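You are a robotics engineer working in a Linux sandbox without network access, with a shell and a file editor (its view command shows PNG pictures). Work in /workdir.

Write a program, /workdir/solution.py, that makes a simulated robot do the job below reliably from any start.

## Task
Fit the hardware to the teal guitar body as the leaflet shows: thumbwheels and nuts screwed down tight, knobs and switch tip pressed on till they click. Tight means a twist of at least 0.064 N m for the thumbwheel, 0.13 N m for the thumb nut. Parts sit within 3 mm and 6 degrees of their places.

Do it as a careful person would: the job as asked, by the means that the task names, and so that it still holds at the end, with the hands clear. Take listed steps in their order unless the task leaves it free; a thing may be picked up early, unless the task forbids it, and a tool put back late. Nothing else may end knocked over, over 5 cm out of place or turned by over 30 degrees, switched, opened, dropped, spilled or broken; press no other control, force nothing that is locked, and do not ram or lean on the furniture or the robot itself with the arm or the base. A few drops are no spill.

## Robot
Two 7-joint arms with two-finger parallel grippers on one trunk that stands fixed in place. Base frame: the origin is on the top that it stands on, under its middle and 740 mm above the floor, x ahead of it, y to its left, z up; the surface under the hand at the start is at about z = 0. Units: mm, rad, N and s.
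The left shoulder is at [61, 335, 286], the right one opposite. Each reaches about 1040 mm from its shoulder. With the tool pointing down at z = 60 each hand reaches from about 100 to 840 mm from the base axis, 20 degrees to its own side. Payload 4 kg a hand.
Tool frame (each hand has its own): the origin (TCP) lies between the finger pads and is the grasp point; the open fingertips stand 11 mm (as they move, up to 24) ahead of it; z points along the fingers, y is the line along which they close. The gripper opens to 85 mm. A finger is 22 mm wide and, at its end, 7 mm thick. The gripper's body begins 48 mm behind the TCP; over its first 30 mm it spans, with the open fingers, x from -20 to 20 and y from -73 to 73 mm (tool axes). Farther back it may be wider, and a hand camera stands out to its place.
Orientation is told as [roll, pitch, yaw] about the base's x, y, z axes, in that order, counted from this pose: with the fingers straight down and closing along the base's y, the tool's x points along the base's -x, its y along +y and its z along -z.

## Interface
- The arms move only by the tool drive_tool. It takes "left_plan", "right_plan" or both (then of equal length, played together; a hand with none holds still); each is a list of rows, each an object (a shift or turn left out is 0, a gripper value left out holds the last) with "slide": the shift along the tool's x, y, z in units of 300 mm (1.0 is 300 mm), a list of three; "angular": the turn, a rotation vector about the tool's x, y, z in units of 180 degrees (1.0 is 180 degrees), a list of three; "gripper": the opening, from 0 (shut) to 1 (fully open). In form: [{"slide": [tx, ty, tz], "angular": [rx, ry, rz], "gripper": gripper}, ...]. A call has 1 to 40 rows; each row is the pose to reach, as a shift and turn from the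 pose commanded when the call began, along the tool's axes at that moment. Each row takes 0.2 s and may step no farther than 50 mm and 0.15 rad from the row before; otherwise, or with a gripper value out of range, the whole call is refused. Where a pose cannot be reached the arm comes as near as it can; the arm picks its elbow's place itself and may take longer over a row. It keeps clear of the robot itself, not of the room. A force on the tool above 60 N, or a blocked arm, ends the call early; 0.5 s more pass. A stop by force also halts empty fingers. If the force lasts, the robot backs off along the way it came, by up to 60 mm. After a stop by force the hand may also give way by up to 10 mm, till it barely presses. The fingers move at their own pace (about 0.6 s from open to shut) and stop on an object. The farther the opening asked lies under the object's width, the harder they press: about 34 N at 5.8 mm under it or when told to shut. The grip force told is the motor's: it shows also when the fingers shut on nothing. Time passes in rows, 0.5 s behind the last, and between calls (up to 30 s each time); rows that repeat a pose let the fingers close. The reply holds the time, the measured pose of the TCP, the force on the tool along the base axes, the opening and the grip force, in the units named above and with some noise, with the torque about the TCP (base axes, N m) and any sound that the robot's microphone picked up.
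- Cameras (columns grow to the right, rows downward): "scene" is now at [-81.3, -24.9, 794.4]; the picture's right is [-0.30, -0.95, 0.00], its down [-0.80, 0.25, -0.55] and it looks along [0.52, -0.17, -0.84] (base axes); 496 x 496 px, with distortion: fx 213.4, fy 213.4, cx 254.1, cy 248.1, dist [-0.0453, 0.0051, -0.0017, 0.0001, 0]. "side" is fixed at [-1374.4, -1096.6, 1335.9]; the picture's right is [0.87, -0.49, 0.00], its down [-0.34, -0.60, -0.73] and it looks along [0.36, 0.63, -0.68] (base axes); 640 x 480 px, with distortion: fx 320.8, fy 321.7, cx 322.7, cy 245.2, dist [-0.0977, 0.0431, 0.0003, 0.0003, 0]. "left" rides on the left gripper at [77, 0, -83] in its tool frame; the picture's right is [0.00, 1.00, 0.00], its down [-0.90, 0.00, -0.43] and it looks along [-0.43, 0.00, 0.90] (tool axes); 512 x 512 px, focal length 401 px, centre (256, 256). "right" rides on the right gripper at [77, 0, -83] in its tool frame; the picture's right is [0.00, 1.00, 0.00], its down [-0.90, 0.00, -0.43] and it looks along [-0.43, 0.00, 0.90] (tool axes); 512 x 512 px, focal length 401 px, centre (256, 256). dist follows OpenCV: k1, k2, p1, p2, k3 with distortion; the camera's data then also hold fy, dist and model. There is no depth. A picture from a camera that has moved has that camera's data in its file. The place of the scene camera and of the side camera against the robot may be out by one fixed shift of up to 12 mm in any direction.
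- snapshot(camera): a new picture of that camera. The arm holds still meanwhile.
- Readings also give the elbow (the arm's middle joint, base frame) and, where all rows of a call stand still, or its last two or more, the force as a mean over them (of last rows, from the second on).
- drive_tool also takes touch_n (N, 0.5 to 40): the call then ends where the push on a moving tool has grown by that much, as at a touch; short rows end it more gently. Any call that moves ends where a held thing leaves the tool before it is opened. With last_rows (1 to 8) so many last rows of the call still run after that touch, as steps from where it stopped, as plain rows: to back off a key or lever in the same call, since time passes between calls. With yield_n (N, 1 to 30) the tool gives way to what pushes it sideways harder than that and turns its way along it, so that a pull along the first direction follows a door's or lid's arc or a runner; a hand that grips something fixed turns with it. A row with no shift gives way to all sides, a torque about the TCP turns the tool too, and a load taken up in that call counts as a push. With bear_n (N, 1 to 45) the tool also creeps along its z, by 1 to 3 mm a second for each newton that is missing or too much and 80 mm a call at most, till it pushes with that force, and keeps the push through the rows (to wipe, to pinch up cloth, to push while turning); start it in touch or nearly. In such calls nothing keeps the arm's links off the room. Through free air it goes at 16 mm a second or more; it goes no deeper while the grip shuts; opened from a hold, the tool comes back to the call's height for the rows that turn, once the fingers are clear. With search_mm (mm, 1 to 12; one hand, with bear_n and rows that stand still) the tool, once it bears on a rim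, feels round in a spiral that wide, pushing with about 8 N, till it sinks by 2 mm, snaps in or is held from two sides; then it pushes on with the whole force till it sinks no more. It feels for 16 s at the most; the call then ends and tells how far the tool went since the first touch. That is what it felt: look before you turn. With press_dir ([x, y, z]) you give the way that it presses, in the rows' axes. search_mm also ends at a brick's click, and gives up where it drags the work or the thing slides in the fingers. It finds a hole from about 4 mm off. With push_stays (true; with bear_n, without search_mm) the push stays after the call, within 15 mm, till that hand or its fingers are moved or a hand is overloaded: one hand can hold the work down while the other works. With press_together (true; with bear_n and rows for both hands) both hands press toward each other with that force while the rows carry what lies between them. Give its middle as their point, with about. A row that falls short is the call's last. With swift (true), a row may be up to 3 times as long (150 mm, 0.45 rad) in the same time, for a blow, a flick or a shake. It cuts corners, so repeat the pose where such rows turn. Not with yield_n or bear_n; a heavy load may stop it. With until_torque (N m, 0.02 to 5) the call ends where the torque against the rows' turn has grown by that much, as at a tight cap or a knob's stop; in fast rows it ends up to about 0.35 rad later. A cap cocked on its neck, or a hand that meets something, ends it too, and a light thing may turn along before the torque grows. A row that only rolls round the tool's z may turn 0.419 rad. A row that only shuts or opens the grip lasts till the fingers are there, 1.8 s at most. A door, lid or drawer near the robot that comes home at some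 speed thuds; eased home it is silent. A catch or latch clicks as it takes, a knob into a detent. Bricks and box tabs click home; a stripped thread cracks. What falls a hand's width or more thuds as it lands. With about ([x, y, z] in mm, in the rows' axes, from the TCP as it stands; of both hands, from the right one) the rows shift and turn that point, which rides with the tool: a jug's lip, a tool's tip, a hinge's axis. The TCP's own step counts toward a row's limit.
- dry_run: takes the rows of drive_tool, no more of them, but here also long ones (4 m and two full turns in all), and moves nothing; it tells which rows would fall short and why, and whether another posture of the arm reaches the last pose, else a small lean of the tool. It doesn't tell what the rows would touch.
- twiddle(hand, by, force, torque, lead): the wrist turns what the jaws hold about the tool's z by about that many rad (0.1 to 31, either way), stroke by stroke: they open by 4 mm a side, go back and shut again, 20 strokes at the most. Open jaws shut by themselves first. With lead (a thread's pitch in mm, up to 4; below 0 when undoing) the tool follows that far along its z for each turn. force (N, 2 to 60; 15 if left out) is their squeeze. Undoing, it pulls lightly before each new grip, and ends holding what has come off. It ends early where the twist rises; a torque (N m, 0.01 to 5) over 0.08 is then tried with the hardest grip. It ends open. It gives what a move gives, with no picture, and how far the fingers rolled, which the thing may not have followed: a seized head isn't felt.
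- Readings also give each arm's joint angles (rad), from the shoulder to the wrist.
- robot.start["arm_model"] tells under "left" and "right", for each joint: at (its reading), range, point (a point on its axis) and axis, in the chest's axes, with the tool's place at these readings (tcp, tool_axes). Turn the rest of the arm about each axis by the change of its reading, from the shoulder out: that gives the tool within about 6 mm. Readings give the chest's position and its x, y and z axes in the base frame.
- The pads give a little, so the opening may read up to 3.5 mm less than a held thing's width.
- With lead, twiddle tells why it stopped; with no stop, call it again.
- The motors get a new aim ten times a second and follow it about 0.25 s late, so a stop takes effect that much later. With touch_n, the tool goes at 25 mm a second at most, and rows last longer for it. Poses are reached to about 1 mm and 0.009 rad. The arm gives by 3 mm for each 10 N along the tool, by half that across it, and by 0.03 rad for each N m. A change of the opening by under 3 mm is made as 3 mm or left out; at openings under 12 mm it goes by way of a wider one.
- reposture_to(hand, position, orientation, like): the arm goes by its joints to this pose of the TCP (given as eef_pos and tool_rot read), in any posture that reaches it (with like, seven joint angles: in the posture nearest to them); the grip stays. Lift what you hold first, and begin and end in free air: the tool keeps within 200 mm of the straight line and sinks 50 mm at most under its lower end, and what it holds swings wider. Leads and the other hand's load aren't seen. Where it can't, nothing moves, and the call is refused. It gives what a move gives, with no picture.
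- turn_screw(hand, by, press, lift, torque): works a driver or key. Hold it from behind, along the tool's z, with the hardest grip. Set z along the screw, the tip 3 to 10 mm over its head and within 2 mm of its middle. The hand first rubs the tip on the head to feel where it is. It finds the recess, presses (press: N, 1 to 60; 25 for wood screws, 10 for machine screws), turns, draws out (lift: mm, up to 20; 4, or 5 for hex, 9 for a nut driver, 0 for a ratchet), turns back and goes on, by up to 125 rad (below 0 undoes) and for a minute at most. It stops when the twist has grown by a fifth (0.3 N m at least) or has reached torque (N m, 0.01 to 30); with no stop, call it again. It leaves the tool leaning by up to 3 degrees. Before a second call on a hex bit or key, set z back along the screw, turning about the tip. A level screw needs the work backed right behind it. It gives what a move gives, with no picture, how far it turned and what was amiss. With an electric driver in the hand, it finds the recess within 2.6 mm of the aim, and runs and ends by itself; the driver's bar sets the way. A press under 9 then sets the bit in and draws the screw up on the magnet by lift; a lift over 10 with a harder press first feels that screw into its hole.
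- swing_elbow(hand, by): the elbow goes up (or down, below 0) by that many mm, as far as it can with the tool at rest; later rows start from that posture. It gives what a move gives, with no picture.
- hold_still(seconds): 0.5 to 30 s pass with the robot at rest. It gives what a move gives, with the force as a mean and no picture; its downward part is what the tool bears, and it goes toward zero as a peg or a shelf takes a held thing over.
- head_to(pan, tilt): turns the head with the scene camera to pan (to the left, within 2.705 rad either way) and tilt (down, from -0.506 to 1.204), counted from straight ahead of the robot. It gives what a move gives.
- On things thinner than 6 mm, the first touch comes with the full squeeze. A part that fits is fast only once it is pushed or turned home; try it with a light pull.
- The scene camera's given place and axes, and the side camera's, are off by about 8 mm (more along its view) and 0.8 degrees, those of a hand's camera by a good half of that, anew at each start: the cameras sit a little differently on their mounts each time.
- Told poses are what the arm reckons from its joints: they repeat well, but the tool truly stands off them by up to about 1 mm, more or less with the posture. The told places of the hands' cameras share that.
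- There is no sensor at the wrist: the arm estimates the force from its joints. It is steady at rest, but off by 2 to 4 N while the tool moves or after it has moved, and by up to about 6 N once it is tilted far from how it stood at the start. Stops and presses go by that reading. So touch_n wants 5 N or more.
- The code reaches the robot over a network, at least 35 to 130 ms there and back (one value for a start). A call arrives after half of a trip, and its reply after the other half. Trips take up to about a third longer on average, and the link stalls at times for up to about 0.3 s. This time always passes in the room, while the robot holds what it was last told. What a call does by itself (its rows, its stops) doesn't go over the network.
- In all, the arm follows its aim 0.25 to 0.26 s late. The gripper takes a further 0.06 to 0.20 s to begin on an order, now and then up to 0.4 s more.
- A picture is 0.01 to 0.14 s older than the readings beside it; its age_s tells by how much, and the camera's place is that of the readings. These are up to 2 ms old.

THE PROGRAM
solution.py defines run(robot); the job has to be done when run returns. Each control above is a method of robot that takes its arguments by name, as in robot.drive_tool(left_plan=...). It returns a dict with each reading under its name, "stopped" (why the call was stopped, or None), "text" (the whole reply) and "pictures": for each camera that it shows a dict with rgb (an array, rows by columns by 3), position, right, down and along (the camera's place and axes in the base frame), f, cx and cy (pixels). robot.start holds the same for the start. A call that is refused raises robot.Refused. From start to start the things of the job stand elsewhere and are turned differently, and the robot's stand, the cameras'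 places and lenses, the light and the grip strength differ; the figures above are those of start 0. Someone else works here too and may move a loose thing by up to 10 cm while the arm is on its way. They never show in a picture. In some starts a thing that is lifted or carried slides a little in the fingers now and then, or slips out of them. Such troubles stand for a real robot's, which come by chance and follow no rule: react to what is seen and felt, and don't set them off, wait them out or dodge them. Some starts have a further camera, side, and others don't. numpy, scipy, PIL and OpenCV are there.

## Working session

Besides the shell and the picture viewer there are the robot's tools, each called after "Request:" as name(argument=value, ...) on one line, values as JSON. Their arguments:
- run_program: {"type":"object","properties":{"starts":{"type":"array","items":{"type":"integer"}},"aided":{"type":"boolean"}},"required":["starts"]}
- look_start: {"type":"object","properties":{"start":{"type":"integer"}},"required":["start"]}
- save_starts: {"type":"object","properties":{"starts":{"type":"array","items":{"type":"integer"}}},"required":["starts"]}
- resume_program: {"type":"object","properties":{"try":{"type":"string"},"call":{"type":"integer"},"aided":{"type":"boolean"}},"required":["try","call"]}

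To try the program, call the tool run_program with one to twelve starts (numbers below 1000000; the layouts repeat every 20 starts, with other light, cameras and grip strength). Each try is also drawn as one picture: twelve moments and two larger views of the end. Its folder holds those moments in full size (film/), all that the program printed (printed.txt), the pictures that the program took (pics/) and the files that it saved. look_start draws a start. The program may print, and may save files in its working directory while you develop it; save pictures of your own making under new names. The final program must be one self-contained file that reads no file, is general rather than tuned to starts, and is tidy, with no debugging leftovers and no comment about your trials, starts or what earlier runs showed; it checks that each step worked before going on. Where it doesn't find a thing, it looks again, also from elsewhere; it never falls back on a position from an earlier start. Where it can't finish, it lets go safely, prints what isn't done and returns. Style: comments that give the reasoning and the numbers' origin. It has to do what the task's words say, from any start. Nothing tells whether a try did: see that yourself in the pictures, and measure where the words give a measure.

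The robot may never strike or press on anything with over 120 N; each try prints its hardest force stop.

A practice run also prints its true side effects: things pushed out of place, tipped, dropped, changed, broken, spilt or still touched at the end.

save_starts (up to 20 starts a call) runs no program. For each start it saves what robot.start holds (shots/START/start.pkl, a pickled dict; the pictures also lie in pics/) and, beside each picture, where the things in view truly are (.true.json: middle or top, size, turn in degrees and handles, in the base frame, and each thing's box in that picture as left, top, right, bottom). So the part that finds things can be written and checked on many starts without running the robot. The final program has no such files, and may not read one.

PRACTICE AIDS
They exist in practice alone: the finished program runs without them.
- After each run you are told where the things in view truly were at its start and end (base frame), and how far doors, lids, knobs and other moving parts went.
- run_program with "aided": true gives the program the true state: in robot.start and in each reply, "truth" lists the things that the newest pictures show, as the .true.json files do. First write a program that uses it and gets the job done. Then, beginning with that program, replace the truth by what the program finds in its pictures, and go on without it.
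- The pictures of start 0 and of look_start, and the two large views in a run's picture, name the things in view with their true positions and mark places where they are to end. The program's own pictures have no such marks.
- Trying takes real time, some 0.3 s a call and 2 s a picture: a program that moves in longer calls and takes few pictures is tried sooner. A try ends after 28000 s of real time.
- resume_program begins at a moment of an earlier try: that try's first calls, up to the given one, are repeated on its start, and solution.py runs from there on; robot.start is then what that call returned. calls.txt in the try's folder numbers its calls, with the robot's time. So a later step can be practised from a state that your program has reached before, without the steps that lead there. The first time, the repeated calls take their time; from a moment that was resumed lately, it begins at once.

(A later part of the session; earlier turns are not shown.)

```bash
cd /workdir; cat src/g_parts.py
```

```text
# ---------------------------------------------------------------- the parts

# Bounds on View.tones (light, warm, lime). Steel mirrors the room, so its light varies most.
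STEEL = (0.1, -0.15, -0.06), (1.6, 0.25, 0.06)
GOLD = (0.0, 0.7, 0.2), (1.6, 2.2, 0.7)
BLACK = (-1.3, -0.1, -0.05), (0.6, 0.28, 0.06)
MIXED = (-0.2, -0.15, -0.06), (1.6, 0.9, 0.25)      # steel with gold on it
WHITE = (0.7, -0.05, -0.04), (1.5, 0.2, 0.05)
CREAM = (0.6, 0.22, 0.04), (1.4, 0.55, 0.16)
ORANGE = (-0.4, 0.85, -0.15), (1.0, 2.4, 0.45)
MAT = (-0.9, -0.12, -0.04), (0.7, 0.11, 0.04)
WOOD = (-0.4, 0.4, 0.02), (1.0, 0.72, 0.12)


def within(tones, bounds):
    """1 inside the bounds, falling to 0 outside."""
    beyond = np.maximum(0, np.maximum(bounds[0] - tones, tones - bounds[1]))
    return np.exp(-((beyond / [0.15, 0.08, 0.04]) ** 2).sum(-1))


class Posture:
    """One way for a part to lie: what shows from above, in a level frame under its middle."""

    def __init__(self, kind, polygons, height, period, offset=Pose()):
        self.kind, self.height, self.period = kind, height, period
        self.offset = offset        # the part's own frame
        self.edges = join(rim(polygon, height) for polygon in polygons)
        grid = Grid((-65, -65), (65, 65), 0.5)
        inside = grid.fill(polygons[0])
        self.face = grid.at(height)[cv2.erode(inside - grid.fill(*polygons[1:]), np.ones((5, 5))) > 0][::7]
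        self.around = grid.at(0)[cv2.dilate(inside, np.ones((33, 33))) > cv2.dilate(inside, np.ones((29, 29)))][::23]


class Kind:
    """A sort of part. Its frame has the origin under its middle and, once fitted, the body's axes."""

    def __init__(self, name, paint, outline, height, period, seats, entry, low, holes=(), marks=(),
                 rest=0.0, rounding=0.0):
        self.name, self.paint, self.outline, self.height = name, paint, outline, height
        self.period = period        # the turn after which it looks the same; 0 for a round one
        self.turns = np.array([turn_z(yaw) for yaw in np.arange(0, 6.28, period or math.pi / 12)])
        self.alike = [Pose(R=axes) for axes in self.turns]
        self.seats = [Pose(seat) for seat in seats]     # where it belongs, in the body's frame
        self.entry = entry          # how high over the body it first meets what it slides over or into
        self.low = low              # how far above its underside the fingertips end
        self.rest = rest            # how high above the table it is kept
        self.marks = np.array([mark.mean(0) for mark in marks])     # spots of another colour on its top
        self.radius = np.linalg.norm(outline, axis=1).max()
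        self.half = half_x, half_y = np.ptp(outline, axis=0) / 2
        self.corners = np.vstack([lifted(outline, 0), lifted(outline, height)])
        self.blocks = [self.corners]    # its convex pieces
        self.edges = join([solid(outline, 0, height, rounding), *(rim(hole, 0, -UP) for hole in holes),
                           *(rim(polygon, height) for polygon in [*holes, *marks])])
        self.proud = self.edges[self.edges.points[:, 2] + seats[0][2] > -0.1]     # what shows once it is fitted
        self.standing = Posture(self, [outline, *holes, *marks], height, period)
        self.lying = Posture(self, [box(height, 2 * half_y)], half_x * (2 if period else 1), math.pi,
                             Pose((-height / 2, 0, half_x), turn_y(math.pi / 2)))
        self.inverted = Posture(self, [polygon[::-1] * [1, -1] for polygon in [outline, *holes]], height, period,
                                Pose(UP * height, np.diag([1.0, -1.0, -1.0])))
        # How it may come to rest after a fall, as far as that looks different from afar.
        self.postures = ([self.standing] + [self.lying] * bool(height > 0.8 * half_x)
                         + [self.inverted] * bool(marks or period > math.pi))


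def bores(diameter, *places):
    return [circle(diameter, *at, corners=12) for at in places or [(0, 0)]]


POLES = [circle(5, x, y, 8) for x in (-9, 9) for y in range(-25, 26, 10)]
SADDLES = [box(5.4, 8.6, 0, 10.4 * (k - 2.5)) for k in range(6)]
GUARD_OUTLINE = np.array([(-56, 2), (-40, -19), (30, -25), (54, -20), (43, 22), (-54, 22)], float)

WHEEL = Kind('thumbwheel', STEEL, circle(19), 8, 0, [(*at, 2) for at in POSTS], 20, 1.3, bores(5.2))
BRIDGE = Kind('bridge', MIXED, box(14, 88), 9, math.pi, [(-41, 0, 10)], 20, 1.5,
              bores(5.8, (0, -37), (0, 37)), SADDLES)
SPACER = Kind('spacer', BLACK, circle(16), 8, 0, [(*at, 0) for at in STUDS], 30, 1.6, bores(6.6))
TAILPIECE = Kind('tailpiece', STEEL, box(18, 102), 12, math.pi, [(-91, 0, 8)], 30, 2, bores(6.8, (0, -41), (0, 41)))
NUT = Kind('thumb nut', GOLD, circle(19), 12, 0, [(*at, 20) for at in STUDS], 30, 3, bores(6.2))
BLACK_PICKUP = Kind('bridge pickup', BLACK, box(38, 70), 22, math.pi, [(0, 0, -12)], 0, 13.5, marks=POLES, rounding=3)
SILVER_PICKUP = Kind('neck pickup', STEEL, box(38, 70), 22, math.pi, [(97, 0, -12)], 0, 13.5, marks=POLES, rounding=3)
RING = Kind('pickup ring', CREAM, box(48, 92), 8, math.pi, [(0, 0, 0), (97, 0, 0)], 10, 1.6, [box(39.5, 71.7)])
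RING.blocks = [np.vstack([lifted(wall, 0), lifted(wall, 8)]) for side in (-1, 1)
               for wall in (box(4.3, 92, 21.9 * side), box(48, 10.2, 0, 40.9 * side))]
RING.postures.append(RING.lying)
GUARD = Kind('pickguard', WHITE, GUARD_OUTLINE, 3, 2 * math.pi, [(82, -72, 6)], 13.5, -3.5,
             bores(5.3, (-30, 0), (30, -3)), rest=12)
# The wooden rest of the pickguard and the switch ring, under the pickguard as it is laid out: (polygon, top).
REST = [(box(170, 24, 30), 4), (box(8, 36, -30), 12), (box(8, 36, 30), 12), (circle(20, 100), 12), (circle(8, 100), 20)]
SWITCH_RING = Kind('switch ring', BLACK, circle(33), 3, 0, [(*SWITCH, 0)], 6, -1.9, [circle(13)], rest=12)
# It can stand on its rim; seen from 20 degrees off the plumb line it then is an ellipse 0.4 times as wide as long.
SWITCH_RING.lying = Posture(SWITCH_RING, [circle(33) * [0.4, 1]], 16.5, math.pi, SWITCH_RING.lying.offset)
SWITCH_RING.postures.append(SWITCH_RING.lying)
TIP = Kind('switch tip', ORANGE, circle(12), 16, 0, [(*SWITCH, 10)], 20, 4, rounding=1)
TONE_KNOB = Kind('tone knob', BLACK, circle(25), 16, 0, [(*at, 2) for at in POTS[2:]], 13.5, 3, rounding=1)
VOLUME_KNOB = Kind('volume knob', CREAM, circle(25), 16, 0, [(*at, 2) for at in POTS[:2]], 13.5, 3, rounding=1)
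TONE_KNOB.edges = TONE_KNOB.proud = TONE_KNOB.edges + rim(circle(22), 16)   # on black, its top's flat shows best
LEAFLET_ORDER = [WHEEL, BRIDGE, SPACER, TAILPIECE, NUT, BLACK_PICKUP, SILVER_PICKUP, RING, GUARD, SWITCH_RING,
                 TIP, TONE_KNOB, VOLUME_KNOB]


# The task asks for 0.064 and 0.13 N m; half as much again covers the noise of the wrist's reading.
TORQUES = {WHEEL: 0.1, NUT: 0.2}
THREADS = {WHEEL: 5.0, NUT: 6.0}    # how far above its seat a part meets its thread
PITCH = 1.0
PRESSED_ON = (TIP, TONE_KNOB, VOLUME_KNOB)
PICKUPS = (BLACK_PICKUP, SILVER_PICKUP)
REVERSIBLE = (SPACER, TAILPIECE, RING, SWITCH_RING)     # their two faces are alike


class Part:
    def __init__(self, kind, pose):
        self.kind, self.pose = kind, pose
        self.ends_known = False     # of a lying part: whether it has been seen which end has the hole,
        self.ends_tried = False     # and whether that has been tried where it is now
        self.tries = 0              # how often it has been screwed or pressed since it was put down
        self.misses = 0             # how often a hand has failed to take it from where it is
        self.fast = False           # whether it has been screwed tight or has clicked
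        self.home = None            # once it is fitted: which of its kind's seats it has taken,
        self.seat = None            # and its measured pose in the body's frame

    @property
    def middle(self):
        return self.pose.apply(UP * self.kind.height / 2)

    @property
    def lies(self):
        return bool(abs(self.pose.R[2, 2]) < 0.5)

    @property
    def inverted(self):
        return bool(self.pose.R[2, 2] <= -0.5)

    @property
    def posture(self):
        return self.kind.lying if self.lies else self.kind.inverted if self.inverted else self.kind.standing

    @property
    def stands(self):
        return self.posture is self.kind.standing

    @property
    def on_rim(self):
        """Whether it is too thin to be stood up by hand and has to be tipped over."""
        return self.posture is SWITCH_RING.lying

    @property
    def overturned(self):
        """Whether it has to be passed from hand to hand. The rest is stood up by leaning the hand."""
        return bool(self.kind.period) and (self.inverted or self.lies and self.kind not in PICKUPS)

    @property
    def up(self):
        """The normal of the side that is on top."""
        x, _, z = self.pose.R.T
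        normal = z if not self.lies else x if self.kind.period else unit(UP - z[2] * z)
        return normal if normal[2] > 0 else -normal

    @property
    def leans(self):
        """Whether one end is over 5 mm higher than the other, as when it is caught on something."""
        return bool(np.ptp(self.pose.apply(self.kind.corners) @ (UP - self.up)) > 5)

    @property
    def frame(self):
        """The frame under it, level unless it leans. If it lies, x points from its underside to its top."""
        up, (x, _, z) = self.up if self.leans else UP, self.pose.R.T
        ahead, depth = (z, self.kind.half[0]) if self.lies else (x, self.kind.height / 2)
        across = unit(np.cross(up, ahead))
        return Pose(self.middle - depth * up, np.column_stack([np.cross(across, up), across, up]))

    def swap_ends(self):
        self.pose = self.pose @ self.kind.inverted.offset

    def prism(self):
        corners = self.pose.apply(self.kind.corners)
        if self.seat is not None:
            return Prism(hull(corners), self.pose.p[2] - self.seat.p[2] + self.home.p[2] + self.kind.height, 0.7)
        return Prism(hull(corners), corners[:, 2].max() + 2, 2)

    def measure(self, views, edges, reach, rises, floor):
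        """Fit its edges to the pictures, up to reach to the side and by these rises from its pose.

        Returns the match. If that is poor the part may lie on something or lean, and that is tried too."""
        frame, radius = self.frame, self.kind.radius
        own, turns = frame.inverse() @ self.pose, bool(self.kind.period or self.lies)
        edges, yaws = edges.moved(own), span(2 * turns) * 1.2 / radius
        # A ring may lie with one end on the mat's edge, and shows clearly enough to tell.
        level, leaning = [1, 1, 1, 0.02 * (self.kind is RING), 0, 0.05 * turns], [1, 1, 1, 0.04, 0.04, 0.05 * turns]
        usual = leaning if self.leans else level
        pose, match = locate(views, edges, frame, usual, frame.R, span(reach), span(reach), rises, yaw=yaws)
        # A step of tilt moves the rim by 1.6 mm; a part caught on one edge leans by up to 0.4 rad.
        pitch, roll = (span(min(8 / half, 0.4), 1.6 / half) for half in self.kind.half)
        wider = [(usual, dict(x=span(9, 1.5), y=span(9, 1.5), z=np.arange(-12, 28, 1.5), yaw=2 * yaws)),
                 (leaning, dict(x=span(3, 1.5), y=span(3, 1.5), z=span(7.5, 1.5), roll=roll, pitch=pitch))]
        for spread, ranges in wider:
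            # The large, pale ring shows so well that even a wrong fit comes to 0.8.
            if match.mean() < (0.85 if self.kind is RING else 0.72):
                other, other_match = locate(views, edges, pose, spread, frame.R, **ranges)
                if other_match.mean() > match.mean() + 0.07:
                    log('      wider', pose.local(other.p), Rotation.from_matrix(other.R @ pose.R.T).as_rotvec(degrees=True), match, other_match)  # DEV
                    pose, match = other, other_match
        if pose.p[2] < floor - 2:
            # Nothing sinks into what it rests on: one of two edges that run close together was taken for the other.
            pose, match = locate(views, edges, upright([*pose.p[:2], floor], pose.yaw), [1, 1, 0, 0, 0, 0.05 * turns],
                                 frame.R, span(4, 0.5), span(4, 0.5))
        self.pose = pose @ own
        return match

    def showing(self, views):
        """Those of the pictures that have most of its top in view."""
        points = self.frame.apply(self.posture.edges.points)
        return [view for view in views if view.shows(view.project(points)).mean() > 0.6]

    def tilted(self, views):
        """A like part at the height and tilt near its own that fits these pictures best."""
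        top = Pose(UP * self.posture.height)
        pose = roam(views, self.posture.edges.moved(top.inverse()), self.frame @ top, [6, 6, 9, 0.22, 0.22, 0.1])
        return Part(self.kind, pose @ top.inverse() @ self.posture.offset)

    def shows_hole(self, view, z):
        """Whether its end at height z is darker in the middle. Light falls off towards the table, so the
        middle is compared with its two level sides."""
        across = unit(np.cross(self.pose.R[:, 2], UP)) if self.lies else self.pose.R[:, 0]
        along = np.cross(self.pose.R[:, 2], across)
        points = self.pose.apply(UP * z) + span(4, 0.5)[:, None, None] * across + span(1)[:, None] * along
        light = view.colours(view.project(points)).mean((1, 2))
        log('      hole', z, light.round())  # DEV
        return light[4:-4].min() < 0.8 * (light[:2].mean() + light[-2:].mean()) / 2
```

```bash
cd /workdir; cat src/h_find.py
```

```text
# ---------------------------------------------------------------- the table and what stands on it

BENCH_HALF = 640.0      # parts are laid out up to 520 mm along from the body, and may be moved by 100 mm


def ground_kinds(view, points):
    """For each point, whether the picture shows mat, wood or the teal body there."""
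    pixels = view.project(points)
    tones = view.tones(sample(cv2.blur(view.rgb, (3, 3)), pixels))
    return np.array([within(tones, MAT) > 0.6, within(tones, WOOD) > 0.6, tones[..., 1] < -0.15]) & view.shows(pixels)


def shaped(mask, operation, size):
    """A morphological operation with a disc that is size cells wide."""
    disc = cv2.getStructuringElement(cv2.MORPH_ELLIPSE, (size, size))
    return cv2.morphologyEx(mask.astype(np.uint8), operation, disc) > 0


class Room:
    """The room above the table. Whatever a camera has looked through onto bare ground is free;
    the rest is taken as filled, up to a little over the leaflet's 265 mm."""
    CELL, LEVELS = 6, 47

    def __init__(self, views, body, prisms, earlier=None):
        self.grid = grid = earlier.grid if earlier else Grid((-120, body.p[1] - 800), (900, body.p[1] + 800), self.CELL)
        ground = grid.at(MAT_TOP / 2)
        mat, wood, _ = np.sum([ground_kinds(view, ground) for view in views], 0)
        shown = np.sum([view.shows(view.project(ground)) for view in views], 0)
        outline = body.apply(lifted(OUTLINE, 0))
        guitar = shaped(grid.fill(outline), cv2.MORPH_DILATE, 7)
        # Dark grey is mat only if it joins the ground round the body: shade looks just the same.
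        pieces, _ = ndimage.label(shaped((2 * mat > shown) | guitar, cv2.MORPH_OPEN, 7))
        on_mat = (pieces == grid.lookup(pieces.astype(np.float32), body.p[None])[0]) & (2 * mat > shown)
        self.mat = cv2.boxPoints(cv2.minAreaRect(grid.xy[on_mat].astype(np.float32)))
        self.on_mat = grid.fill(self.mat)
        table = hull(np.vstack([grid.xy[shaped(wood > 0, cv2.MORPH_OPEN, 5)], self.mat]))
        self.wall = table[:, 0].max()
        clear, blocked = sum(self.carve(view, outline, prisms) for view in views)
        levels = np.arange(self.LEVELS, dtype=np.int16)[:, None, None] * self.CELL
        heights = np.where(clear > 0, levels, self.LEVELS * self.CELL).min(0)
        # Other kits stand beyond the mat's ends. Their glass valves let the ground show, but not their caps.
        along, ends = body.local(ground)[..., 0], body.local(lifted(self.mat, 0))[:, 0]
        beyond = (along < ends.min()) | (along > ends.max())
        caps = (clear == 0) & (blocked > 1) & (np.roll(clear, -2, 0) > 0) & (levels < 120) & beyond
        # More pictures let more rays through the glass, so caps that have once been seen are kept.
        self.caps = np.maximum((caps * (levels + self.CELL)).max(0), earlier.caps if earlier else 0)
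        heights = np.maximum(heights, self.caps)
        # The body, the parts and the robot's own feet, which stand before x = 130, have exact shapes instead.
        tall = (heights > 30) & ((grid.fill(table) > 0) | (abs(along) > BENCH_HALF))
        tall &= (ground[..., 0] > 130) & (grid.fill(outline) == 0)
        tall = shaped(tall, cv2.MORPH_OPEN, 3)
        # Their wooden holder passes for table too, so they get a low, wide foot.
        foot = tall | shaped(tall, cv2.MORPH_DILATE, 5) & beyond
        self.heights = np.where(tall, heights, 30 * foot)
        # The distance to the nearest filled cell, up to 16 cells: first within each level, then across them.
        space = np.dstack([np.minimum(ndimage.distance_transform_edt(self.heights <= z), 16).astype(np.float32)
                           for z in np.arange(self.LEVELS + 17) * self.CELL])
        self.space = np.sqrt(ndimage.grey_erosion(space ** 2, structure=-span(16)[None, None] ** 2)) * self.CELL
        level = (self.on_mat == 1) & (mat > 0), (self.on_mat == 0) & (wood > 0) & (ground[..., 0] > 130)
        self.flat = sum(ndimage.distance_transform_edt(ndimage.binary_fill_holes(area) & ~foot & (self.on_mat == 1 - k))
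                        for k, area in enumerate(level)) * self.CELL

    def bare(self, view, grid):
        mat, wood, _ = ground_kinds(view, grid.at(MAT_TOP / 2))
        return wood | mat & (grid.fill(self.mat) > 0)

    def carve(self, view, outline, prisms):
        """For each level and cell, whether this camera looks past it at the ground, and whether at something else."""
        grid, eye = self.grid, view.camera.p
        fine = Grid(grid.low, grid.xy[-1, -1], 3)

        def cast(xy, z):
            return eye[:2] + (xy[..., :2] - eye[:2]) * eye[2] / max(eye[2] - z, 1)

        parts = fine.fill(*(hull(np.vstack([prism.polygon, cast(prism.polygon, prism.top)])) for prism in prisms))
        guitar = shaped(fine.fill(outline, cast(outline, BODY_TOP)), cv2.MORPH_DILATE, 5)
        shown = view.shows(view.project(fine.at(0)))
        strange = shown & ~(self.bare(view, fine) | guitar & ground_kinds(view, fine.at(0))[2])
        # Glass and print have gaps that pass for ground: specks go, then gaps are closed and a margin is added.
        strange = shaped(strange & ~shaped(parts, cv2.MORPH_DILATE, 5), cv2.MORPH_OPEN, 3)
        strange = shaped(shaped(strange, cv2.MORPH_CLOSE, 13), cv2.MORPH_DILATE, 3)
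        verdict = (shaped(shown, cv2.MORPH_ERODE, 5) * (1 + strange)).astype(np.uint8)
        verdicts = np.array([sample(verdict, fine.pixels(cast(grid.xy, z)), cv2.INTER_NEAREST, cv2.BORDER_CONSTANT)
                             * (z < eye[2] - 40) for z in range(0, self.LEVELS * self.CELL, self.CELL)])
        return np.array([verdicts == 1, verdicts == 2], np.uint8)

    def floor(self, point):
        return MAT_TOP * float(self.grid.lookup(self.on_mat, np.array([point]))[0])

    def gaps(self, centres, radii):
        cells = (centres - [*self.grid.low, 0]) / self.CELL
        space = ndimage.map_coordinates(self.space, np.moveaxis(cells, -1, 0), order=1, mode='nearest')
        return np.minimum(space - self.CELL / 2, self.wall - centres[..., 0]) - radii


# ---------------------------------------------------------------- finding parts

def propose(field, grid, posture):
    """Where the edges in a field of directions run like the posture's, as (score, place, yaw)."""
    shrink = 2 if posture.kind.radius > 20 else 1
    field = cv2.resize(field, None, fx=1 / shrink, fy=1 / shrink, interpolation=cv2.INTER_AREA)
    (rows, columns, _), half = field.shape, math.ceil(60 / shrink)
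    # The field's rows run along x, so an edge at the angle a to x has the doubled angle pi - 2a there.
    agreement = [np.pad(cv2.transform(field, 100 * np.array([[-math.cos(a), math.sin(a)]])).astype(np.int16), half)
                 for a in np.arange(16) * math.pi / 8]
    yaws = np.arange(0, posture.period or 0.01, math.pi / (20 * shrink))
    sums = np.zeros((len(yaws), rows, columns), np.int16)
    for total, yaw in zip(sums, yaws):
        edges = posture.edges.moved(upright((0, 0, 0), yaw))
        bins = np.round(np.arctan2(edges.tangents[:, 1], edges.tangents[:, 0]) * 16 / math.pi).astype(int) % 16
        for direction, (i, j) in zip(bins, np.round(edges.points[:, :2] / shrink).astype(int) + half):
            total += agreement[direction][i:i + rows, j:j + columns]
    best = sums.max(0) / (100 * len(posture.edges.points))
    peaks = np.argwhere((best >= cv2.dilate(best, np.ones((9, 9)))) & (best > (0.3 if posture.period else 0.45)))
    return [(best[i, j], grid.low + shrink * np.array([i, j]) + (shrink - 1) / 2, yaws[sums[:, i, j].argmax()])
            for i, j in peaks]


def shows_marks(view, kind, frame):
    """Whether the face that is up has the kind's poles or saddles: steel on the black pickup, else gold."""
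    marks, face = (view.tones(np.median(view.colours(view.project(frame.apply(points))), 0))
                   for points in (lifted(kind.marks, kind.height), kind.standing.face))
    lighter, warmer, _ = marks - face
    return lighter > 0.15 if kind is BLACK_PICKUP else warmer > 0.2


def paint_fits(view, posture, frame):
    """0 to 1: whether the picture has the part's colours there."""
    kind = posture.kind
    colours = view.colours(view.project(frame.apply(posture.face)))
    tones = view.tones(np.median(colours, 0))
    fit = within(tones, (BLACK[0], STEEL[1]) if kind in PICKUPS else kind.paint)
    # Under a lamp's glare gold turns as white as steel; such a picture tells little.
    if np.median(colours[:, 1]) > 235 and kind.paint in (STEEL, GOLD):
        fit = max(fit, 0.8)
    if kind is TIP:
        # Where there is hardly any blue, only red over green tells orange (0.31 to 0.66) from gold (up to 0.32).
        fit *= np.clip((tones[1] / 2 - tones[2] - 0.25) / 0.1, 0, 1)
    if posture is SWITCH_RING.lying:
        # Its upright faces mirror the ground: of the same hue, and darker by 0.35 to 1.
        darker, hue, _ = view.tones(np.median(view.colours(view.project(frame.apply(posture.around))), 0)) - tones
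        fit = np.clip(darker / 0.2 - 0.75, 0, 1) * (abs(hue) < 0.32)
    if kind in PICKUPS and posture is kind.standing:
        # Black shines like steel, so the poles tell the two apart.
        fit *= shows_marks(view, BLACK_PICKUP, frame) == (kind is BLACK_PICKUP)
    if len(kind.marks) and posture is kind.inverted:
        fit *= not shows_marks(view, kind, frame)
    return float(fit)


def sightings(view, postures, room, anywhere):
    """What may be parts in these postures, each given with its floor's height, as (score, posture, frame)."""
    grid, fields = view.footprint(), {}
    grounds = room.bare(view, grid).astype(np.uint8), ground_kinds(view, grid.at(BODY_TOP))[2].astype(np.uint8)
    for posture, foot in postures:
        bare = grounds[int(foot > BODY_TOP / 2)]
        z = 4 * round((foot + posture.height) / 4)
        if z not in fields:
            pixels = view.project(grid.at(z))
            # Wood grain stays under 2.5 levels a mm.
            fields[z] = directions(view.colours(pixels), 0.8, 2.5) * view.shows(pixels)[..., None]
        for _, place, yaw in sorted(propose(fields[z], grid, posture), key=lambda p: -p[0])[:25]:
            frame = upright([*place, foot], yaw)
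            # Parts lie on bare ground, unlike their pictures on the leaflet and the knobs of other things.
            free = min(1.0, max(grid.lookup(bare, frame.apply(posture.around)).mean() / 0.5, 0.8 * anywhere))
            if free * paint_fits(view, posture, frame) > 0.4:
                frame, match = locate([view], posture.kind.edges.moved(posture.offset), frame,
                                      [1, 1, 0, 0, 0, 0.05 * bool(posture.period)])
                yield match[0] * free * paint_fits(view, posture, frame), posture, frame


def search(views, postures, room, anywhere):
    """Join the sightings of several pictures to parts, as (score, part), the best first."""
    groups = []
    for number, view in enumerate(views):
        for score, posture, frame in sorted(sightings(view, postures, room, anywhere), key=lambda s: -s[0]):
            group = next((g for g in groups if g[0] is posture and np.linalg.norm(g[1].p - frame.p) < 8), None)
            if group is None:
                groups.append([posture, frame, {number: score}])
            else:
                if score > max(group[2].values()):
                    group[1] = frame
                group[2].setdefault(number, score)
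    found = []
    for posture, frame, scores in groups:
        # A part may be hidden in the other pictures, but a second sighting makes it surer.
        best, second = sorted([*scores.values(), 0], reverse=True)[:2]
        found.append((0.75 * best + 0.25 * max(second, best / 2), Part(posture.kind, frame @ posture.offset)))
    return sorted(found, key=lambda item: -item[0])
```

```bash
cd /workdir; head -c 29000 src/j_bench.py
```

```text
# ---------------------------------------------------------------- getting about over the bench

HIGH = 305.0    # with the TCP this high the fingers pass over everything on the bench
# Places on the table to look at, in the body's frame: parts lie up to 520 mm along and 310 mm across from it.
SURVEY = [(-520, -90), (-520, 90), (-370, 230), (-370, 0), (-370, -230), (-170, -230), (-170, 0), (-170, 230),
          (40, -230), (260, -230), (260, 0), (260, 230), (440, 230), (440, 0), (440, -230)]
# Views for calibrating a camera: the wrist's roll, the lean, the distance, and the place on the body.
# Different rolls tell the camera's shift from the body's, different leans its tilt from its shift.
CALIBRATION = [(-1.9, 0, 200, 60, 25), (-1.3, 0.5, 230, 90, -25), (-0.6, -0.2, 180, 40, 0), (0, 0.5, 190, 30, 30),
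               (0, 0.1, 160, 70, -30), (0.6, -0.2, 240, 60, 0), (1.3, 0.5, 200, 40, -25), (1.9, 0, 190, 80, 25)]

Move = collections.namedtuple('Move', 'cost arm part width pick target')
EASY = 2.2      # the cost up to which no better move is looked for
NO_CHOICE = Choice(math.inf, None)
cost_of = operator.attrgetter('cost')


def aimed(spot, heading, lean, distance=None):
    """The tool pose from which the hand's camera looks at spot; with no distance, from HIGH."""
    axes = tool_axes(heading, lean)
    along, offset = axes @ HAND_CAMERA.R[:, 2], axes @ HAND_CAMERA.p
    return Pose(spot - (distance or (spot[2] - offset[2] - HIGH) / along[2]) * along - offset, axes)


class Bench:
    """What is known of the bench, and how the arms get about over it."""

    def __init__(self, robot):
        self.robot = robot
        self.arms = [Arm(robot, 'left'), Arm(robot, 'right')]
        self.body = None
        self.room = None
        self.parts = []
        self.rest = []          # the prisms of REST
        self.overviews = []
        self.first_views = []   # the survey's pictures,
        self.origins = []       # and the parts as they stood in them
        self.phantoms = []      # what looked like a part from afar but not from near, once for each time
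        self.failures = []      # (arm, tool pose) for each that did not work out

    # ---- obstacles

    def things(self, but=None):
        """All that has a known shape, as prisms."""
        loads = [arm.load for arm in self.arms]
        shapes = [(OUTLINE, 0, 0)] + FITTINGS
        return ([Prism(self.body.apply(lifted(polygon, 0)), self.body.p[2] + top, 0.7) for polygon, _, top in shapes]
                + self.rest + [part.prism() for part in self.parts if part is not but and part not in loads])

    def obstacles(self, but=None):
        everywhere = box(4000, 4000)
        if self.room is not None:
            floors = [Prism(everywhere, 0), Prism(self.room.mat, MAT_TOP, 8)]
            return ROBOT_FEET + MAST + self.things(but) + [self.room] + floors
        # Before the survey all is taken as filled up to the leaflet's height, and the wall as close behind it.
        wall = [] if self.body is None else [Prism(box(2000, 4000, self.body.p[0] + 1350), 2000)]
        return ROBOT_FEET + MAST + wall + [Prism(everywhere, 270)]

    def other(self, arm):
        return self.arms[arm is self.arms[0]]

    def idle_arm(self, arm):
        """The other arm as it will stand while this one works."""
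        other = self.other(arm)
        return other.rods(other.parking(), other.elbow_for(other.parking())[1])

    @staticmethod
    def clearance(arm, poses, hand, obstacles, margin=0.0, rises=(0,)):
        """For each pose, the least gap to the obstacles at any of these rises above it."""
        centres, radii = arm.balls(poses, hand)
        # Most things are lower than 90 mm and far from all that comes so low. Leaving them out saves time.
        low = np.vstack([poses[0].p, centres[centres[..., 2] - radii < 90]])[:, :2]
        reach = np.linalg.norm(low - low[0], axis=1).max() + radii.max() + AMPLE
        near = [thing for thing in obstacles if not isinstance(thing, Prism) or thing.top + margin > 90
                or math.dist(thing.middle, low[0]) < thing.radius + thing.margin + reach]
        centres = centres + np.reshape(rises, (-1, 1, 1, 1)) * UP
        return np.min([thing.gaps(centres, radii + margin).min((0, 2)) for thing in near], 0)

    def bad_luck(self, arm, pose):
        """What has failed once is tried in another way if there is one."""
        return sum(1.5 for failed, failure in self.failures
                   if failed is arm and math.dist(failure.p[:2], pose.p[:2]) < 15 and failure.gap(pose)[1] < 0.35)

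    def ranked(self, arm, choices, hand, obstacles, margin=0.0, rises=(0,)):
        """The choices of pose that are in reach and free, with the cost of their strain and lack of room added."""
        choices = [Choice(cost + max(arm.strain(pose), arm.strain(pose.shifted(min(rises[-1], 50) * UP))), pose)
                   for cost, pose in choices]
        choices = [choice for choice in choices if choice.cost < math.inf]
        if not choices:
            return []
        gaps, own_gaps = (self.clearance(arm, [pose for _, pose in choices], hand, group, margin, rises)
                          for group in (obstacles, self.idle_arm(arm) + COLUMNS + MAST))
        # The robot keeps up to 26 mm more from itself than these balls and rods do.
        crowding = 2 * np.maximum(0, 1 - gaps / AMPLE) ** 2 + 4 * np.maximum(0, 1 - own_gaps / 30) ** 2
        return sorted((Choice(cost + more + self.bad_luck(arm, pose), pose) for (cost, pose), more, gap
                       in zip(choices, crowding, np.minimum(gaps, own_gaps)) if gap > 0), key=cost_of)

    # ---- travel

    def go(self, arm, goal, but=None):
        """Take the arm to goal by a free way, with the other arm parked."""
        self.park(self.other(arm))
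        self.travel(arm, goal, but)

    def park(self, arm):
        for azimuth in (1.2, 1.0, 1.4):
            if not arm.parked:
                with contextlib.suppress(OutOfReach):
                    self.travel(arm, arm.parking(azimuth))
                    arm.parked = True

    def travel(self, arm, goal, but=None):
        arm.raise_elbow()
        other = self.other(arm)
        with self.attempt(arm, goal):
            rows = self.way(arm, goal, other.rods(other.pose, other.read('elbow')) + self.obstacles(but))
            if rows is None:
                raise OutOfReach(f'the {arm.name} arm has no free way to {goal.p.round()}')
            arm.parked = False
            stopped = arm.drive(rows[1:])
            if stopped:
                raise Trouble(f'the {arm.name} arm was stopped on its way: {stopped}')

    @contextlib.contextmanager
    def attempt(self, arm, pose):
        """Trouble in this block counts against the pose, unless it is that a part has slipped."""
        try:
            yield
        except Trouble:
            self.failures += [(arm, pose)] * (not arm.lost_load)
            raise

    def way(self, arm, goal, obstacles):
        """Rows from the arm's aim to goal that are free and that the robot accepts, or None.

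        Close to the robot the way up may be barred, so there are stops to go by: a step forward from
        either end, and low over the body, from where ways lead under the other arm and past the mast."""
        hand, begun = arm.hand(), [[arm.aim]]

        def onward(rows, stop):
            legs = itertools.islice(self.legs(arm, rows[-1], stop, hand, obstacles), 6)
            return first(rows + leg for leg in legs if arm.can_follow(rows + leg))

        def before(pose):
            return [pose.shifted(120 * turn_z(angle)[:, 0]) for angle in (0, -0.8, 0.8)]

        rows = onward(begun[0], goal)
        if rows or self.room is None:
            return rows
        middles = [Pose(self.body.p + UP * 85, tool_axes(heading)) for heading in np.arange(8) * math.pi / 4]
        for stops in (before(arm.aim), middles, before(goal)):
            starts = begun[::-1]
            for _, stop in self.ranked(arm, [Choice(0, stop) for stop in stops], hand, obstacles, 7)[:2]:
                with contextlib.suppress(OutOfReach):
                    there = first(onward(start, stop) for start in starts)
                    rows = there and onward(there, goal)
                    log('   by way of', stop.p, bool(there), bool(rows))  # DEV
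                    if rows:
                        return rows
                    begun += [there] if there else []
        return None

    @staticmethod
    def legs(arm, start, goal, hand, obstacles):
        """Rows that go up, across and down: the lowest first, but last those that pass nearer than 7 mm."""
        def gaps(poses, margin):
            centres, radii = arm.balls(poses, hand)
            return (obstacle.gaps(centres, radii + margin).min() for obstacle in obstacles)

        # To each thing the way may come as near as its ends are.
        least = {margin: np.minimum(0, np.subtract(list(gaps([start, goal], margin)), 0.5)) for margin in (0, 3)}
        least[7] = np.zeros(len(obstacles))

        def free(poses, margin):
            return all(gap > limit for gap, limit in zip(gaps(poses, margin), least[margin]))

        top, narrow = max(start.p[2], goal.p[2]), []
        for height in [top] + [z for z in (top + 35, 130, 210, 310, 380) if z > top + 20]:
            leave, arrive = arm.raised(start, height), arm.raised(goal, height)
            up, down = straight(start, leave), straight(arrive, goal)
            if not free(up + down, 0):
                continue
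            distance, angle = leave.gap(arrive)
            for across in arm.crossings(leave, arrive, height):
                if distance < 2 and angle < 0.02 and len(across) == 2 or free(across, 7):
                    yield paced(up) + paced(across) + paced(down)
                else:
                    narrow.append((up, across, down))
        yield from (paced(up) + paced(across) + paced(down) for up, across, down in narrow if free(across, 3))

    # ---- looking round

    def look_from(self, arm, choices):
        """A picture from the best of these poses that the arm gets to, in a list; none if there is no such pose."""
        for _, pose in self.ranked(arm, choices, arm.hand(), self.obstacles(), 9)[:3]:
            with contextlib.suppress(OutOfReach):
                self.go(arm, pose)
                if arm.load is None and arm.width < FULL_OPEN - 3 and pose.p[2] > HIGH - 1:
                    arm.grip(FULL_OPEN)
                return [arm.look()]
        log('   no view')  # DEV
        return []

    def overview(self, arm, spot):
        """Look at a place from high up, as straight down as the arm allows."""
        roll = arm.polar(arm.aim)[5]
        poses = [(lean, aimed(spot, heading, lean)) for heading in np.arange(16) * math.pi / 8
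                 for lean in (-0.3, -0.15, 0, 0.2, 0.45, 0.65, 0.85)]
        return self.look_from(arm, [Choice(2 * abs(lean - CAMERA_TILT) + 0.2 * abs(arm.polar(pose)[5] - roll), pose)
                                    for lean, pose in poses])

    def nearer_arm(self, spot):
        return min(self.arms, key=lambda arm: np.linalg.norm(spot - arm.shoulder))

    def survey_spots(self):
        return [self.body.apply([u, v, -BODY_TOP]) for u, v in SURVEY]

    def find_body(self):
        """Find the body with the head's camera; failing that, with the arms out of the way and the head turned."""
        grid, yaws = Grid((0, -800), (800, 800), 5), np.radians(np.arange(-180, 180, 4))
        score, body = spot_body(View(self.robot.start['pictures']['scene']), grid, yaws)
        for pan in (0, -0.6, 0.6):
            if score > 0.6:
                break
            for arm in self.arms:
                self.park(arm)
            self.robot.head_to(pan=pan, tilt=1.0)
            picture = self.robot.snapshot(camera='scene')['pictures']['scene']
            score, body = max((score, body), spot_body(View(picture), grid, yaws), key=lambda match: match[0])
        if score < 0.4:
            raise Trouble('the teal body is not in view')
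        self.body = body

    def refind_body(self, arm):
        """Look at the whole body from above, in case it has been moved. Returns the pictures."""
        views = self.overview(arm, self.body.p)
        for view in views:
            score, body = respot_body(view, self.body, 130)
            log('body from above', score, body.p, body.yaw)  # DEV
            if score > 0.45:
                self.set_body(body)
        return views

    def set_body(self, body):
        self.body = body
        for part in self.parts:
            if part.seat is not None:
                part.pose = body @ part.seat

    def calibrate(self, arm):
        for _ in range(3):
            views = []
            for roll, best, distance, u, v in CALIBRATION:
                poses = [(lean, aimed(self.body.apply([u, v, 0]), heading, lean, distance))
                         for heading in np.arange(24) * math.pi / 12 for lean in (-0.2, 0, 0.25, 0.5)]
                views += self.look_from(arm, [Choice(2 * (abs(arm.polar(pose)[5] - roll) + abs(lean - best)), pose)
                                              for lean, pose in poses])
            if len(views) > 3:
                mount, body, share = calibrate(views, self.body)
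                log('calibrated', arm.name, mount[:3], np.degrees(mount[3:]), body.p, np.degrees(body.yaw), share, len(views))  # DEV
                if share > 0.75:
                    arm.mount = mount
                    self.set_body(body)
                    return
            self.refind_body(arm)
        raise Trouble(f'the {arm.name} camera does not show the recesses of the body where they should be')

    def survey(self):
        """Map the bench from high up, calibrate both hand cameras on the body, and find the parts."""
        self.find_body()
        seen = {}
        for arm in self.arms:
            seen[arm] = self.refind_body(arm)
            spots = [spot for spot in self.survey_spots() if self.nearer_arm(spot) is arm]
            for spot in spots[::-arm.side]:
                seen[arm] += self.overview(arm, spot)
            arm.grey = mat_colour(seen[arm], self.body)
            for view in seen[arm]:
                view.grey = arm.grey
            self.overviews += seen[arm]
        self.map_room()
        for arm in self.arms[::-1]:
            self.calibrate(arm)
            for view in seen[arm]:
                view.remount(arm.mount)
        postures = [(kind.standing, 1 + kind.rest) for kind in LEAFLET_ORDER] + [(TIP.lying, 1)]
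        self.adopt(search(self.overviews, postures, self.room, False), 0.42)
        self.first_views, self.origins = list(self.overviews), [part.prism() for part in self.parts]
        self.room = None
        self.map_room()
        log_state(self)  # DEV

    def map_room(self):
        prisms = self.origins + self.rest + [part.prism() for part in self.parts]
        self.room = Room(self.overviews, self.body, prisms, self.room)

    def look_round(self, part):
        """Room that no camera has looked through counts as filled, so more pictures may open a way to a part."""
        for by in ((0, 0, 0), (50, 0, 0), (0, 50, 0), (-50, 0, 0), (0, -50, 0)):
            self.overviews += self.overview(self.nearer_arm(part.middle), part.middle + by)
        self.map_room()

    def free_seats(self, kind):
        return [seat for seat in kind.seats if not any(part.home is seat for part in self.parts)]

    def could_be(self, part):
        """Whether a part seen here is still missing, is on the table or the body, and is not where another is."""
        kind, middle = part.kind, part.middle
        # The table begins under the robot.
        on_table = -30 < middle[0] < self.room.wall and abs(self.body.local(middle)[0]) < BENCH_HALF
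        # It is high up over the body and low away from it; at the body's side it may lean on that.
        apart = self.things()[0].gaps(middle[None] * [1, 1, 0], 1.0)[0]
        borne = middle[2] > 30 if apart < 0 else middle[2] < 30 or apart < kind.radius and middle[2] < 55
        if self.origins:
            # It may have fallen across another part, and a ring may lie round one.
            taken = any(math.dist(other.middle[:2], middle[:2]) < 3 + other.kind.half[0] / 2
                        for other in self.parts if kind is not RING or other.kind is RING)
        else:
            # Parts are laid out apart.
            core = np.vstack([middle, middle + 0.8 * (part.pose.apply(kind.corners) - middle)]) * [1, 1, 0]
            taken = any(other.prism().gaps(core, 0.01).min() < 0 for other in self.parts)
        on_seat = any(np.linalg.norm((self.body.local(middle) - seat.p)[:2]) < 7 for seat in self.free_seats(kind))
        return (on_table and borne and (on_seat or not taken) and self.doubts(part) < 2
                and len(kind.seats) > sum(other.kind is kind for other in self.parts))

    def adopt(self, found, least):
        """Take over the best of these (score, part). Returns whether there was any."""
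        count = len(self.parts)
        for score, part in sorted(found, key=lambda item: -item[0]):
            if score > least and self.could_be(part):
                self.ground(part)
                self.parts.append(part)
                log('found', part.kind.name, part.middle, round(part.frame.yaw, 2), 'lies' * int(part.lies), 'inverted' * int(part.inverted), score)  # DEV
        guard = first(part for part in self.parts if part.kind is GUARD and 8 < part.frame.p[2] < 20)
        if guard and not self.rest:
            floor = self.room.floor(guard.middle)
            self.rest = [Prism(guard.frame.apply(lifted(polygon, 0)), floor + top, 0.7) for polygon, top in REST]
        return len(self.parts) > count

    def behind_body(self, part, view):
        """Whether the body hides over a quarter of the part's top in this picture."""
        points, body = part.frame.apply(part.posture.edges.points), self.things()[0]
        depths, rays = body.top - points[:, 2:], view.camera.p - points
        covered = body.gaps((points + rays * depths / rays[:, 2:]) * [1, 1, 0], 0.1) < 0
        return np.mean(covered & (depths[:, 0] > 5)) > 0.25

    def likelihood(self, part, views):
        """0 to 1. A part looks right from all sides, is hardly inside other things, and is new since the survey."""
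        posture, edges, views = part.posture, part.posture.edges.moved(part.frame), part.showing(views)
        views = [view for view in views if not self.behind_body(part, view)] or views
        if not views:
            return 0.0
        frame, match = locate(views, part.kind.edges.moved(posture.offset), part.frame,
                              [1, 1, 0.5, 0, 0, 0.05 * bool(posture.period)])
        part.pose = frame @ posture.offset
        # It may be hidden or in the glare in some of the pictures.
        score = np.quantile(match * [paint_fits(view, posture, frame) for view in views], 0.6)
        crowded = min(thing.gaps(part.middle[None], 0.0)[0] for thing in ROBOT_FEET + [self.room]) < 0
        if self.displaced(part):
            shifts = np.array(list(itertools.product(span(3, 1.5), span(3, 1.5), [0])))
            before = max(agreement(view, edges, shifts).max() for view in self.first_views) / len(edges.points)
            # Mere grain agrees by up to 0.3. Something is left of the score, as the survey may have missed it.
            score *= 1 - np.clip(before - 0.3, 0, 0.45)
        return score * (0.6 if crowded else 1) * (0.8 if len(views) < 2 else 1)

    def displaced(self, part):
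        return all(math.dist(origin.middle, part.middle[:2]) > 10 for origin in self.origins)

    def doubts(self, part):
        """How often this part has been looked for in vain at its place."""
        return sum(other.kind is part.kind and math.dist(other.middle, part.middle) < 10 for other in self.phantoms)

    def ground(self, part):
        """Planning goes by the floors' true heights, so the few mm that pictures are off are taken out."""
        corners = part.pose.apply(part.kind.corners)
        foot = corners[corners[:, 2].argmin()] if part.leans else part.frame.p
        floor = self.room.floor(foot)
        for level in (floor, floor + part.kind.rest * (not part.leans), self.body.p[2]):
            if abs(level - foot[2]) < 4:
                part.pose = part.pose.shifted(UP * (level - foot[2]))
                break

    def seek(self, kind, near=None):
        """Look for a missing part round the place where it last was, and then all over the bench."""
        postures = [(posture, floor) for posture in kind.postures for floor in (1, self.body.p[2])]
        postures += [(kind.standing, 1 + kind.rest)] * bool(kind.rest)
        spots = sorted(self.survey_spots() + [self.body.p], key=lambda spot: self.nearer_arm(spot).parked)
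        rounds = [spots[k:k + 4] for k in range(0, len(spots), 4)]
        if near is not None:
            rounds[:0] = near + [(0, 0, 0), (40, 40, 0)], near + [(110, 0, 0), (0, 130, 0), (-110, 0, 0), (0, -130, 0)]
        views, guesses = [], [Part(kind, self.body @ seat) for seat in self.free_seats(kind)]
        for places in rounds:
            new = [view for spot in places for view in self.overview(self.nearer_arm(spot), spot * [1, 1, 0])]
            views += new
            guesses += [part for _, part in search(new, postures, self.room, True) if self.could_be(part)][:10]
            found = sorted(((self.likelihood(part, views), part) for part in guesses), key=lambda item: -item[0])
            # It may also lean or lie on something. Any shape fits better with so much freedom, hence the 0.1.
            leaning = [part.tilted(part.showing(views)) for _, part in found[:6] if len(part.showing(views)) > 1]
            found += [(self.likelihood(part, views) - 0.1, part) for part in leaning]
            log('seek', kind.name, [(round(float(s), 2), *p.middle.round().tolist(), round(np.degrees(arccos(p.pose.R[2, 2])))) for s, p in sorted(found, key=lambda i: -i[0])[:3]])  # DEV
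            # Parts come to 0.65 and more, look-alikes to under 0.5; a doubtful one is tried only in the end.
            if self.adopt(found, 0.33 if places is rounds[-1] else 0.55):
                return
        self.phantoms.clear()
        raise Trouble(f'no {kind.name} is to be seen on the bench')

    # ---- choosing grips

    def easiest(self, arm, poses, hand, obstacles, margin=0.0):
        """Of these tool poses, the one that is best reached straight from above."""
        choices = [Choice(0, pose) for pose in poses]
        return first(self.ranked(arm, choices, hand, obstacles, margin, (0, 15, 40, 75))) or NO_CHOICE

    def handiest(self, poses, hand, obstacles):
        """The arm that gets best to one of these poses, and that pose. Changing arms takes time."""
        choices = {arm: self.easiest(arm, poses, hand, obstacles) for arm in self.arms}
        arm = min(choices, key=lambda arm: choices[arm].cost + 0.3 * arm.parked)
        if choices[arm].pose is None:
            raise OutOfReach(f'neither hand gets to {poses[0].p.round()}')
        return arm, choices[arm].pose

    @staticmethod
    def releases(kind, held, target):
        """The tool poses that put a part held like this at target, with the hand on top and the fingers level."""
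        _, across, along = (target.R[2] @ kind.turns @ held.R.T).T
        return [target @ Pose(R=axes) @ held.inverse() for axes in kind.turns[(abs(across) < 0.15) & (along < -0.44)]]

    def placing(self, arm, kind, held, width, target, obstacles, margin=0.0):
        """The tool pose at which to let go. It may be a little high where the fingers have no room."""
        # On the body a part has to be 2.5 mm into its guide before it is let go.
        guided = max(0, kind.entry - self.body.local(target.p)[2] - 2.5)
        best, poses = NO_CHOICE, self.releases(kind, held, target)
        for drop in (0, 2.2, 3.45, 5.4, 7.3, 10):
            if drop <= guided and 0.15 * drop < best.cost:
                cost, pose = self.easiest(arm, [pose.shifted(drop * UP) for pose in poses],
                                          hand_balls(width, SPARE), obstacles, margin)
                best = min(best, Choice(cost + 0.15 * drop, pose), key=cost_of)
        return best

    def moves(self, part, targets, but=None):
        """For each of the targets that the part can be taken to in one grip, the easiest way to do so."""
        obstacles, options, frame = self.obstacles(but or part), grips(part, part.overturned), part.frame
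        turns = [frame] if part.lies else [frame @ alike for alike in part.kind.alike]
        nominal = [(frame @ grip.tool).inverse() @ part.pose for grip in options]
        # If the fingers cannot be square to a leaning or thin part, one may stay over the mat or the rest's foot.
        slopes = (0, 0.05, -0.05, 0.12, -0.12) if part.leans else (0.05, -0.05) if part.kind.rest else ()
        if part.kind.rest and not self.displaced(part):
            # It overhangs its rest on all sides.
            obstacles, slopes = [obstacle for obstacle in obstacles if obstacle not in self.rest], ()

        @functools.cache
        def picking(k, arm):
            width, poses = options[k].width, [turned @ options[k].tool for turned in turns]
            for slope in (None, *slopes):
                tried = poses if slope is None else [sloped(pose, width, slope) for pose in poses]
                cost, pose = self.easiest(arm, tried, hand_balls(width, SPARE), obstacles)
                if pose is not None:
                    return Choice(cost + 5 * abs(slope or 0), pose)
            return NO_CHOICE

        for target in targets:
            best = Move(math.inf, None, part, 0, None, target)
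            to_seat = part.stands and target.p[2] > BODY_TOP / 2
            for (k, grip), arm in itertools.product(enumerate(options), self.arms):
                cost = grip.cost + 0.3 * arm.parked + (grip.risk if to_seat else 0)
                if cost >= best.cost or not self.releases(part.kind, nominal[k], target):
                    continue
                more, pick = picking(k, arm)
                if cost + more < best.cost:
                    # The true grip will be up to half a mm off the planned one.
                    more += self.placing(arm, part.kind, gripped(pick, part), grip.width, target, obstacles, 0.5).cost
                    best = min(best, Move(cost + more, arm, part, grip.width, pick, target), key=cost_of)
            if best.arm:
                yield best

    def free_spots(self, part, near):
        """Level, roomy places on the table for this part, the handiest first and 60 mm apart."""
        room, radius = self.room, part.kind.radius
        points = room.grid.at(0)[::2, ::2][room.flat[::2, ::2] > radius + 8]
        gaps = [thing.gaps(points, radius + 20) for thing in self.things(part) + ROBOT_FEET + [room]]
        # To take it up again a hand needs room higher up too, and is at ease 300 to 540 mm from its shoulder.
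        gaps = np.min(gaps + [room.gaps(points + 110 * UP, 65)], 0)
        reach = np.min([abs(np.linalg.norm((points - arm.shoulder)[:, :2], axis=1) - 420) for arm in self.arms], 0)
        costs = np.linalg.norm((points - near)[:, :2], axis=1) - 6 * np.minimum(gaps, 30) + 3 * np.maximum(reach, 120)
        spots = []
        for k in np.argsort(costs):
            if gaps[k] > 0 and len(spots) < 20 and all(math.dist(points[k], spot) > 60 for spot in spots):
                spots.append(points[k] + UP * room.floor(points[k]))
        return spots

    def by_the_table(self, part, target, layings):
        """The best move to one of these poses on the table, rated by the harder of it and the move after it."""
        best, found = None, 0
        for move in self.moves(part, layings):
            laid = Part(part.kind, move.target)
            if best is None or move.cost < best.cost:
                after = (target if laid.stands else laid.pose if laid.overturned else
                         laid.frame if laid.lies else laid.frame @ part.kind.lying.offset)
                for onward in self.moves(laid, [after], part):
                    move = move._replace(cost=max(move.cost, onward.cost))
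                    best, found = min(best or move, move, key=cost_of), found + (move.cost < 6)
            # The more fair ones have been tried, the less is to be hoped for from the rest.
            if best and best.cost < EASY + 0.3 * max(0, found - 4):
                break
        return best

    def next_move(self, part, seat):
        """Straight to its seat if one grip does it with ease; else by way of the table if that is easier.

        A part that leans settles anyhow as the fingers shut, so it is always laid flat first."""
        kind, target = part.kind, self.body @ seat
        if part.overturned and not part.leans:
            return first(self.moves(part, [part.pose]))
     
```

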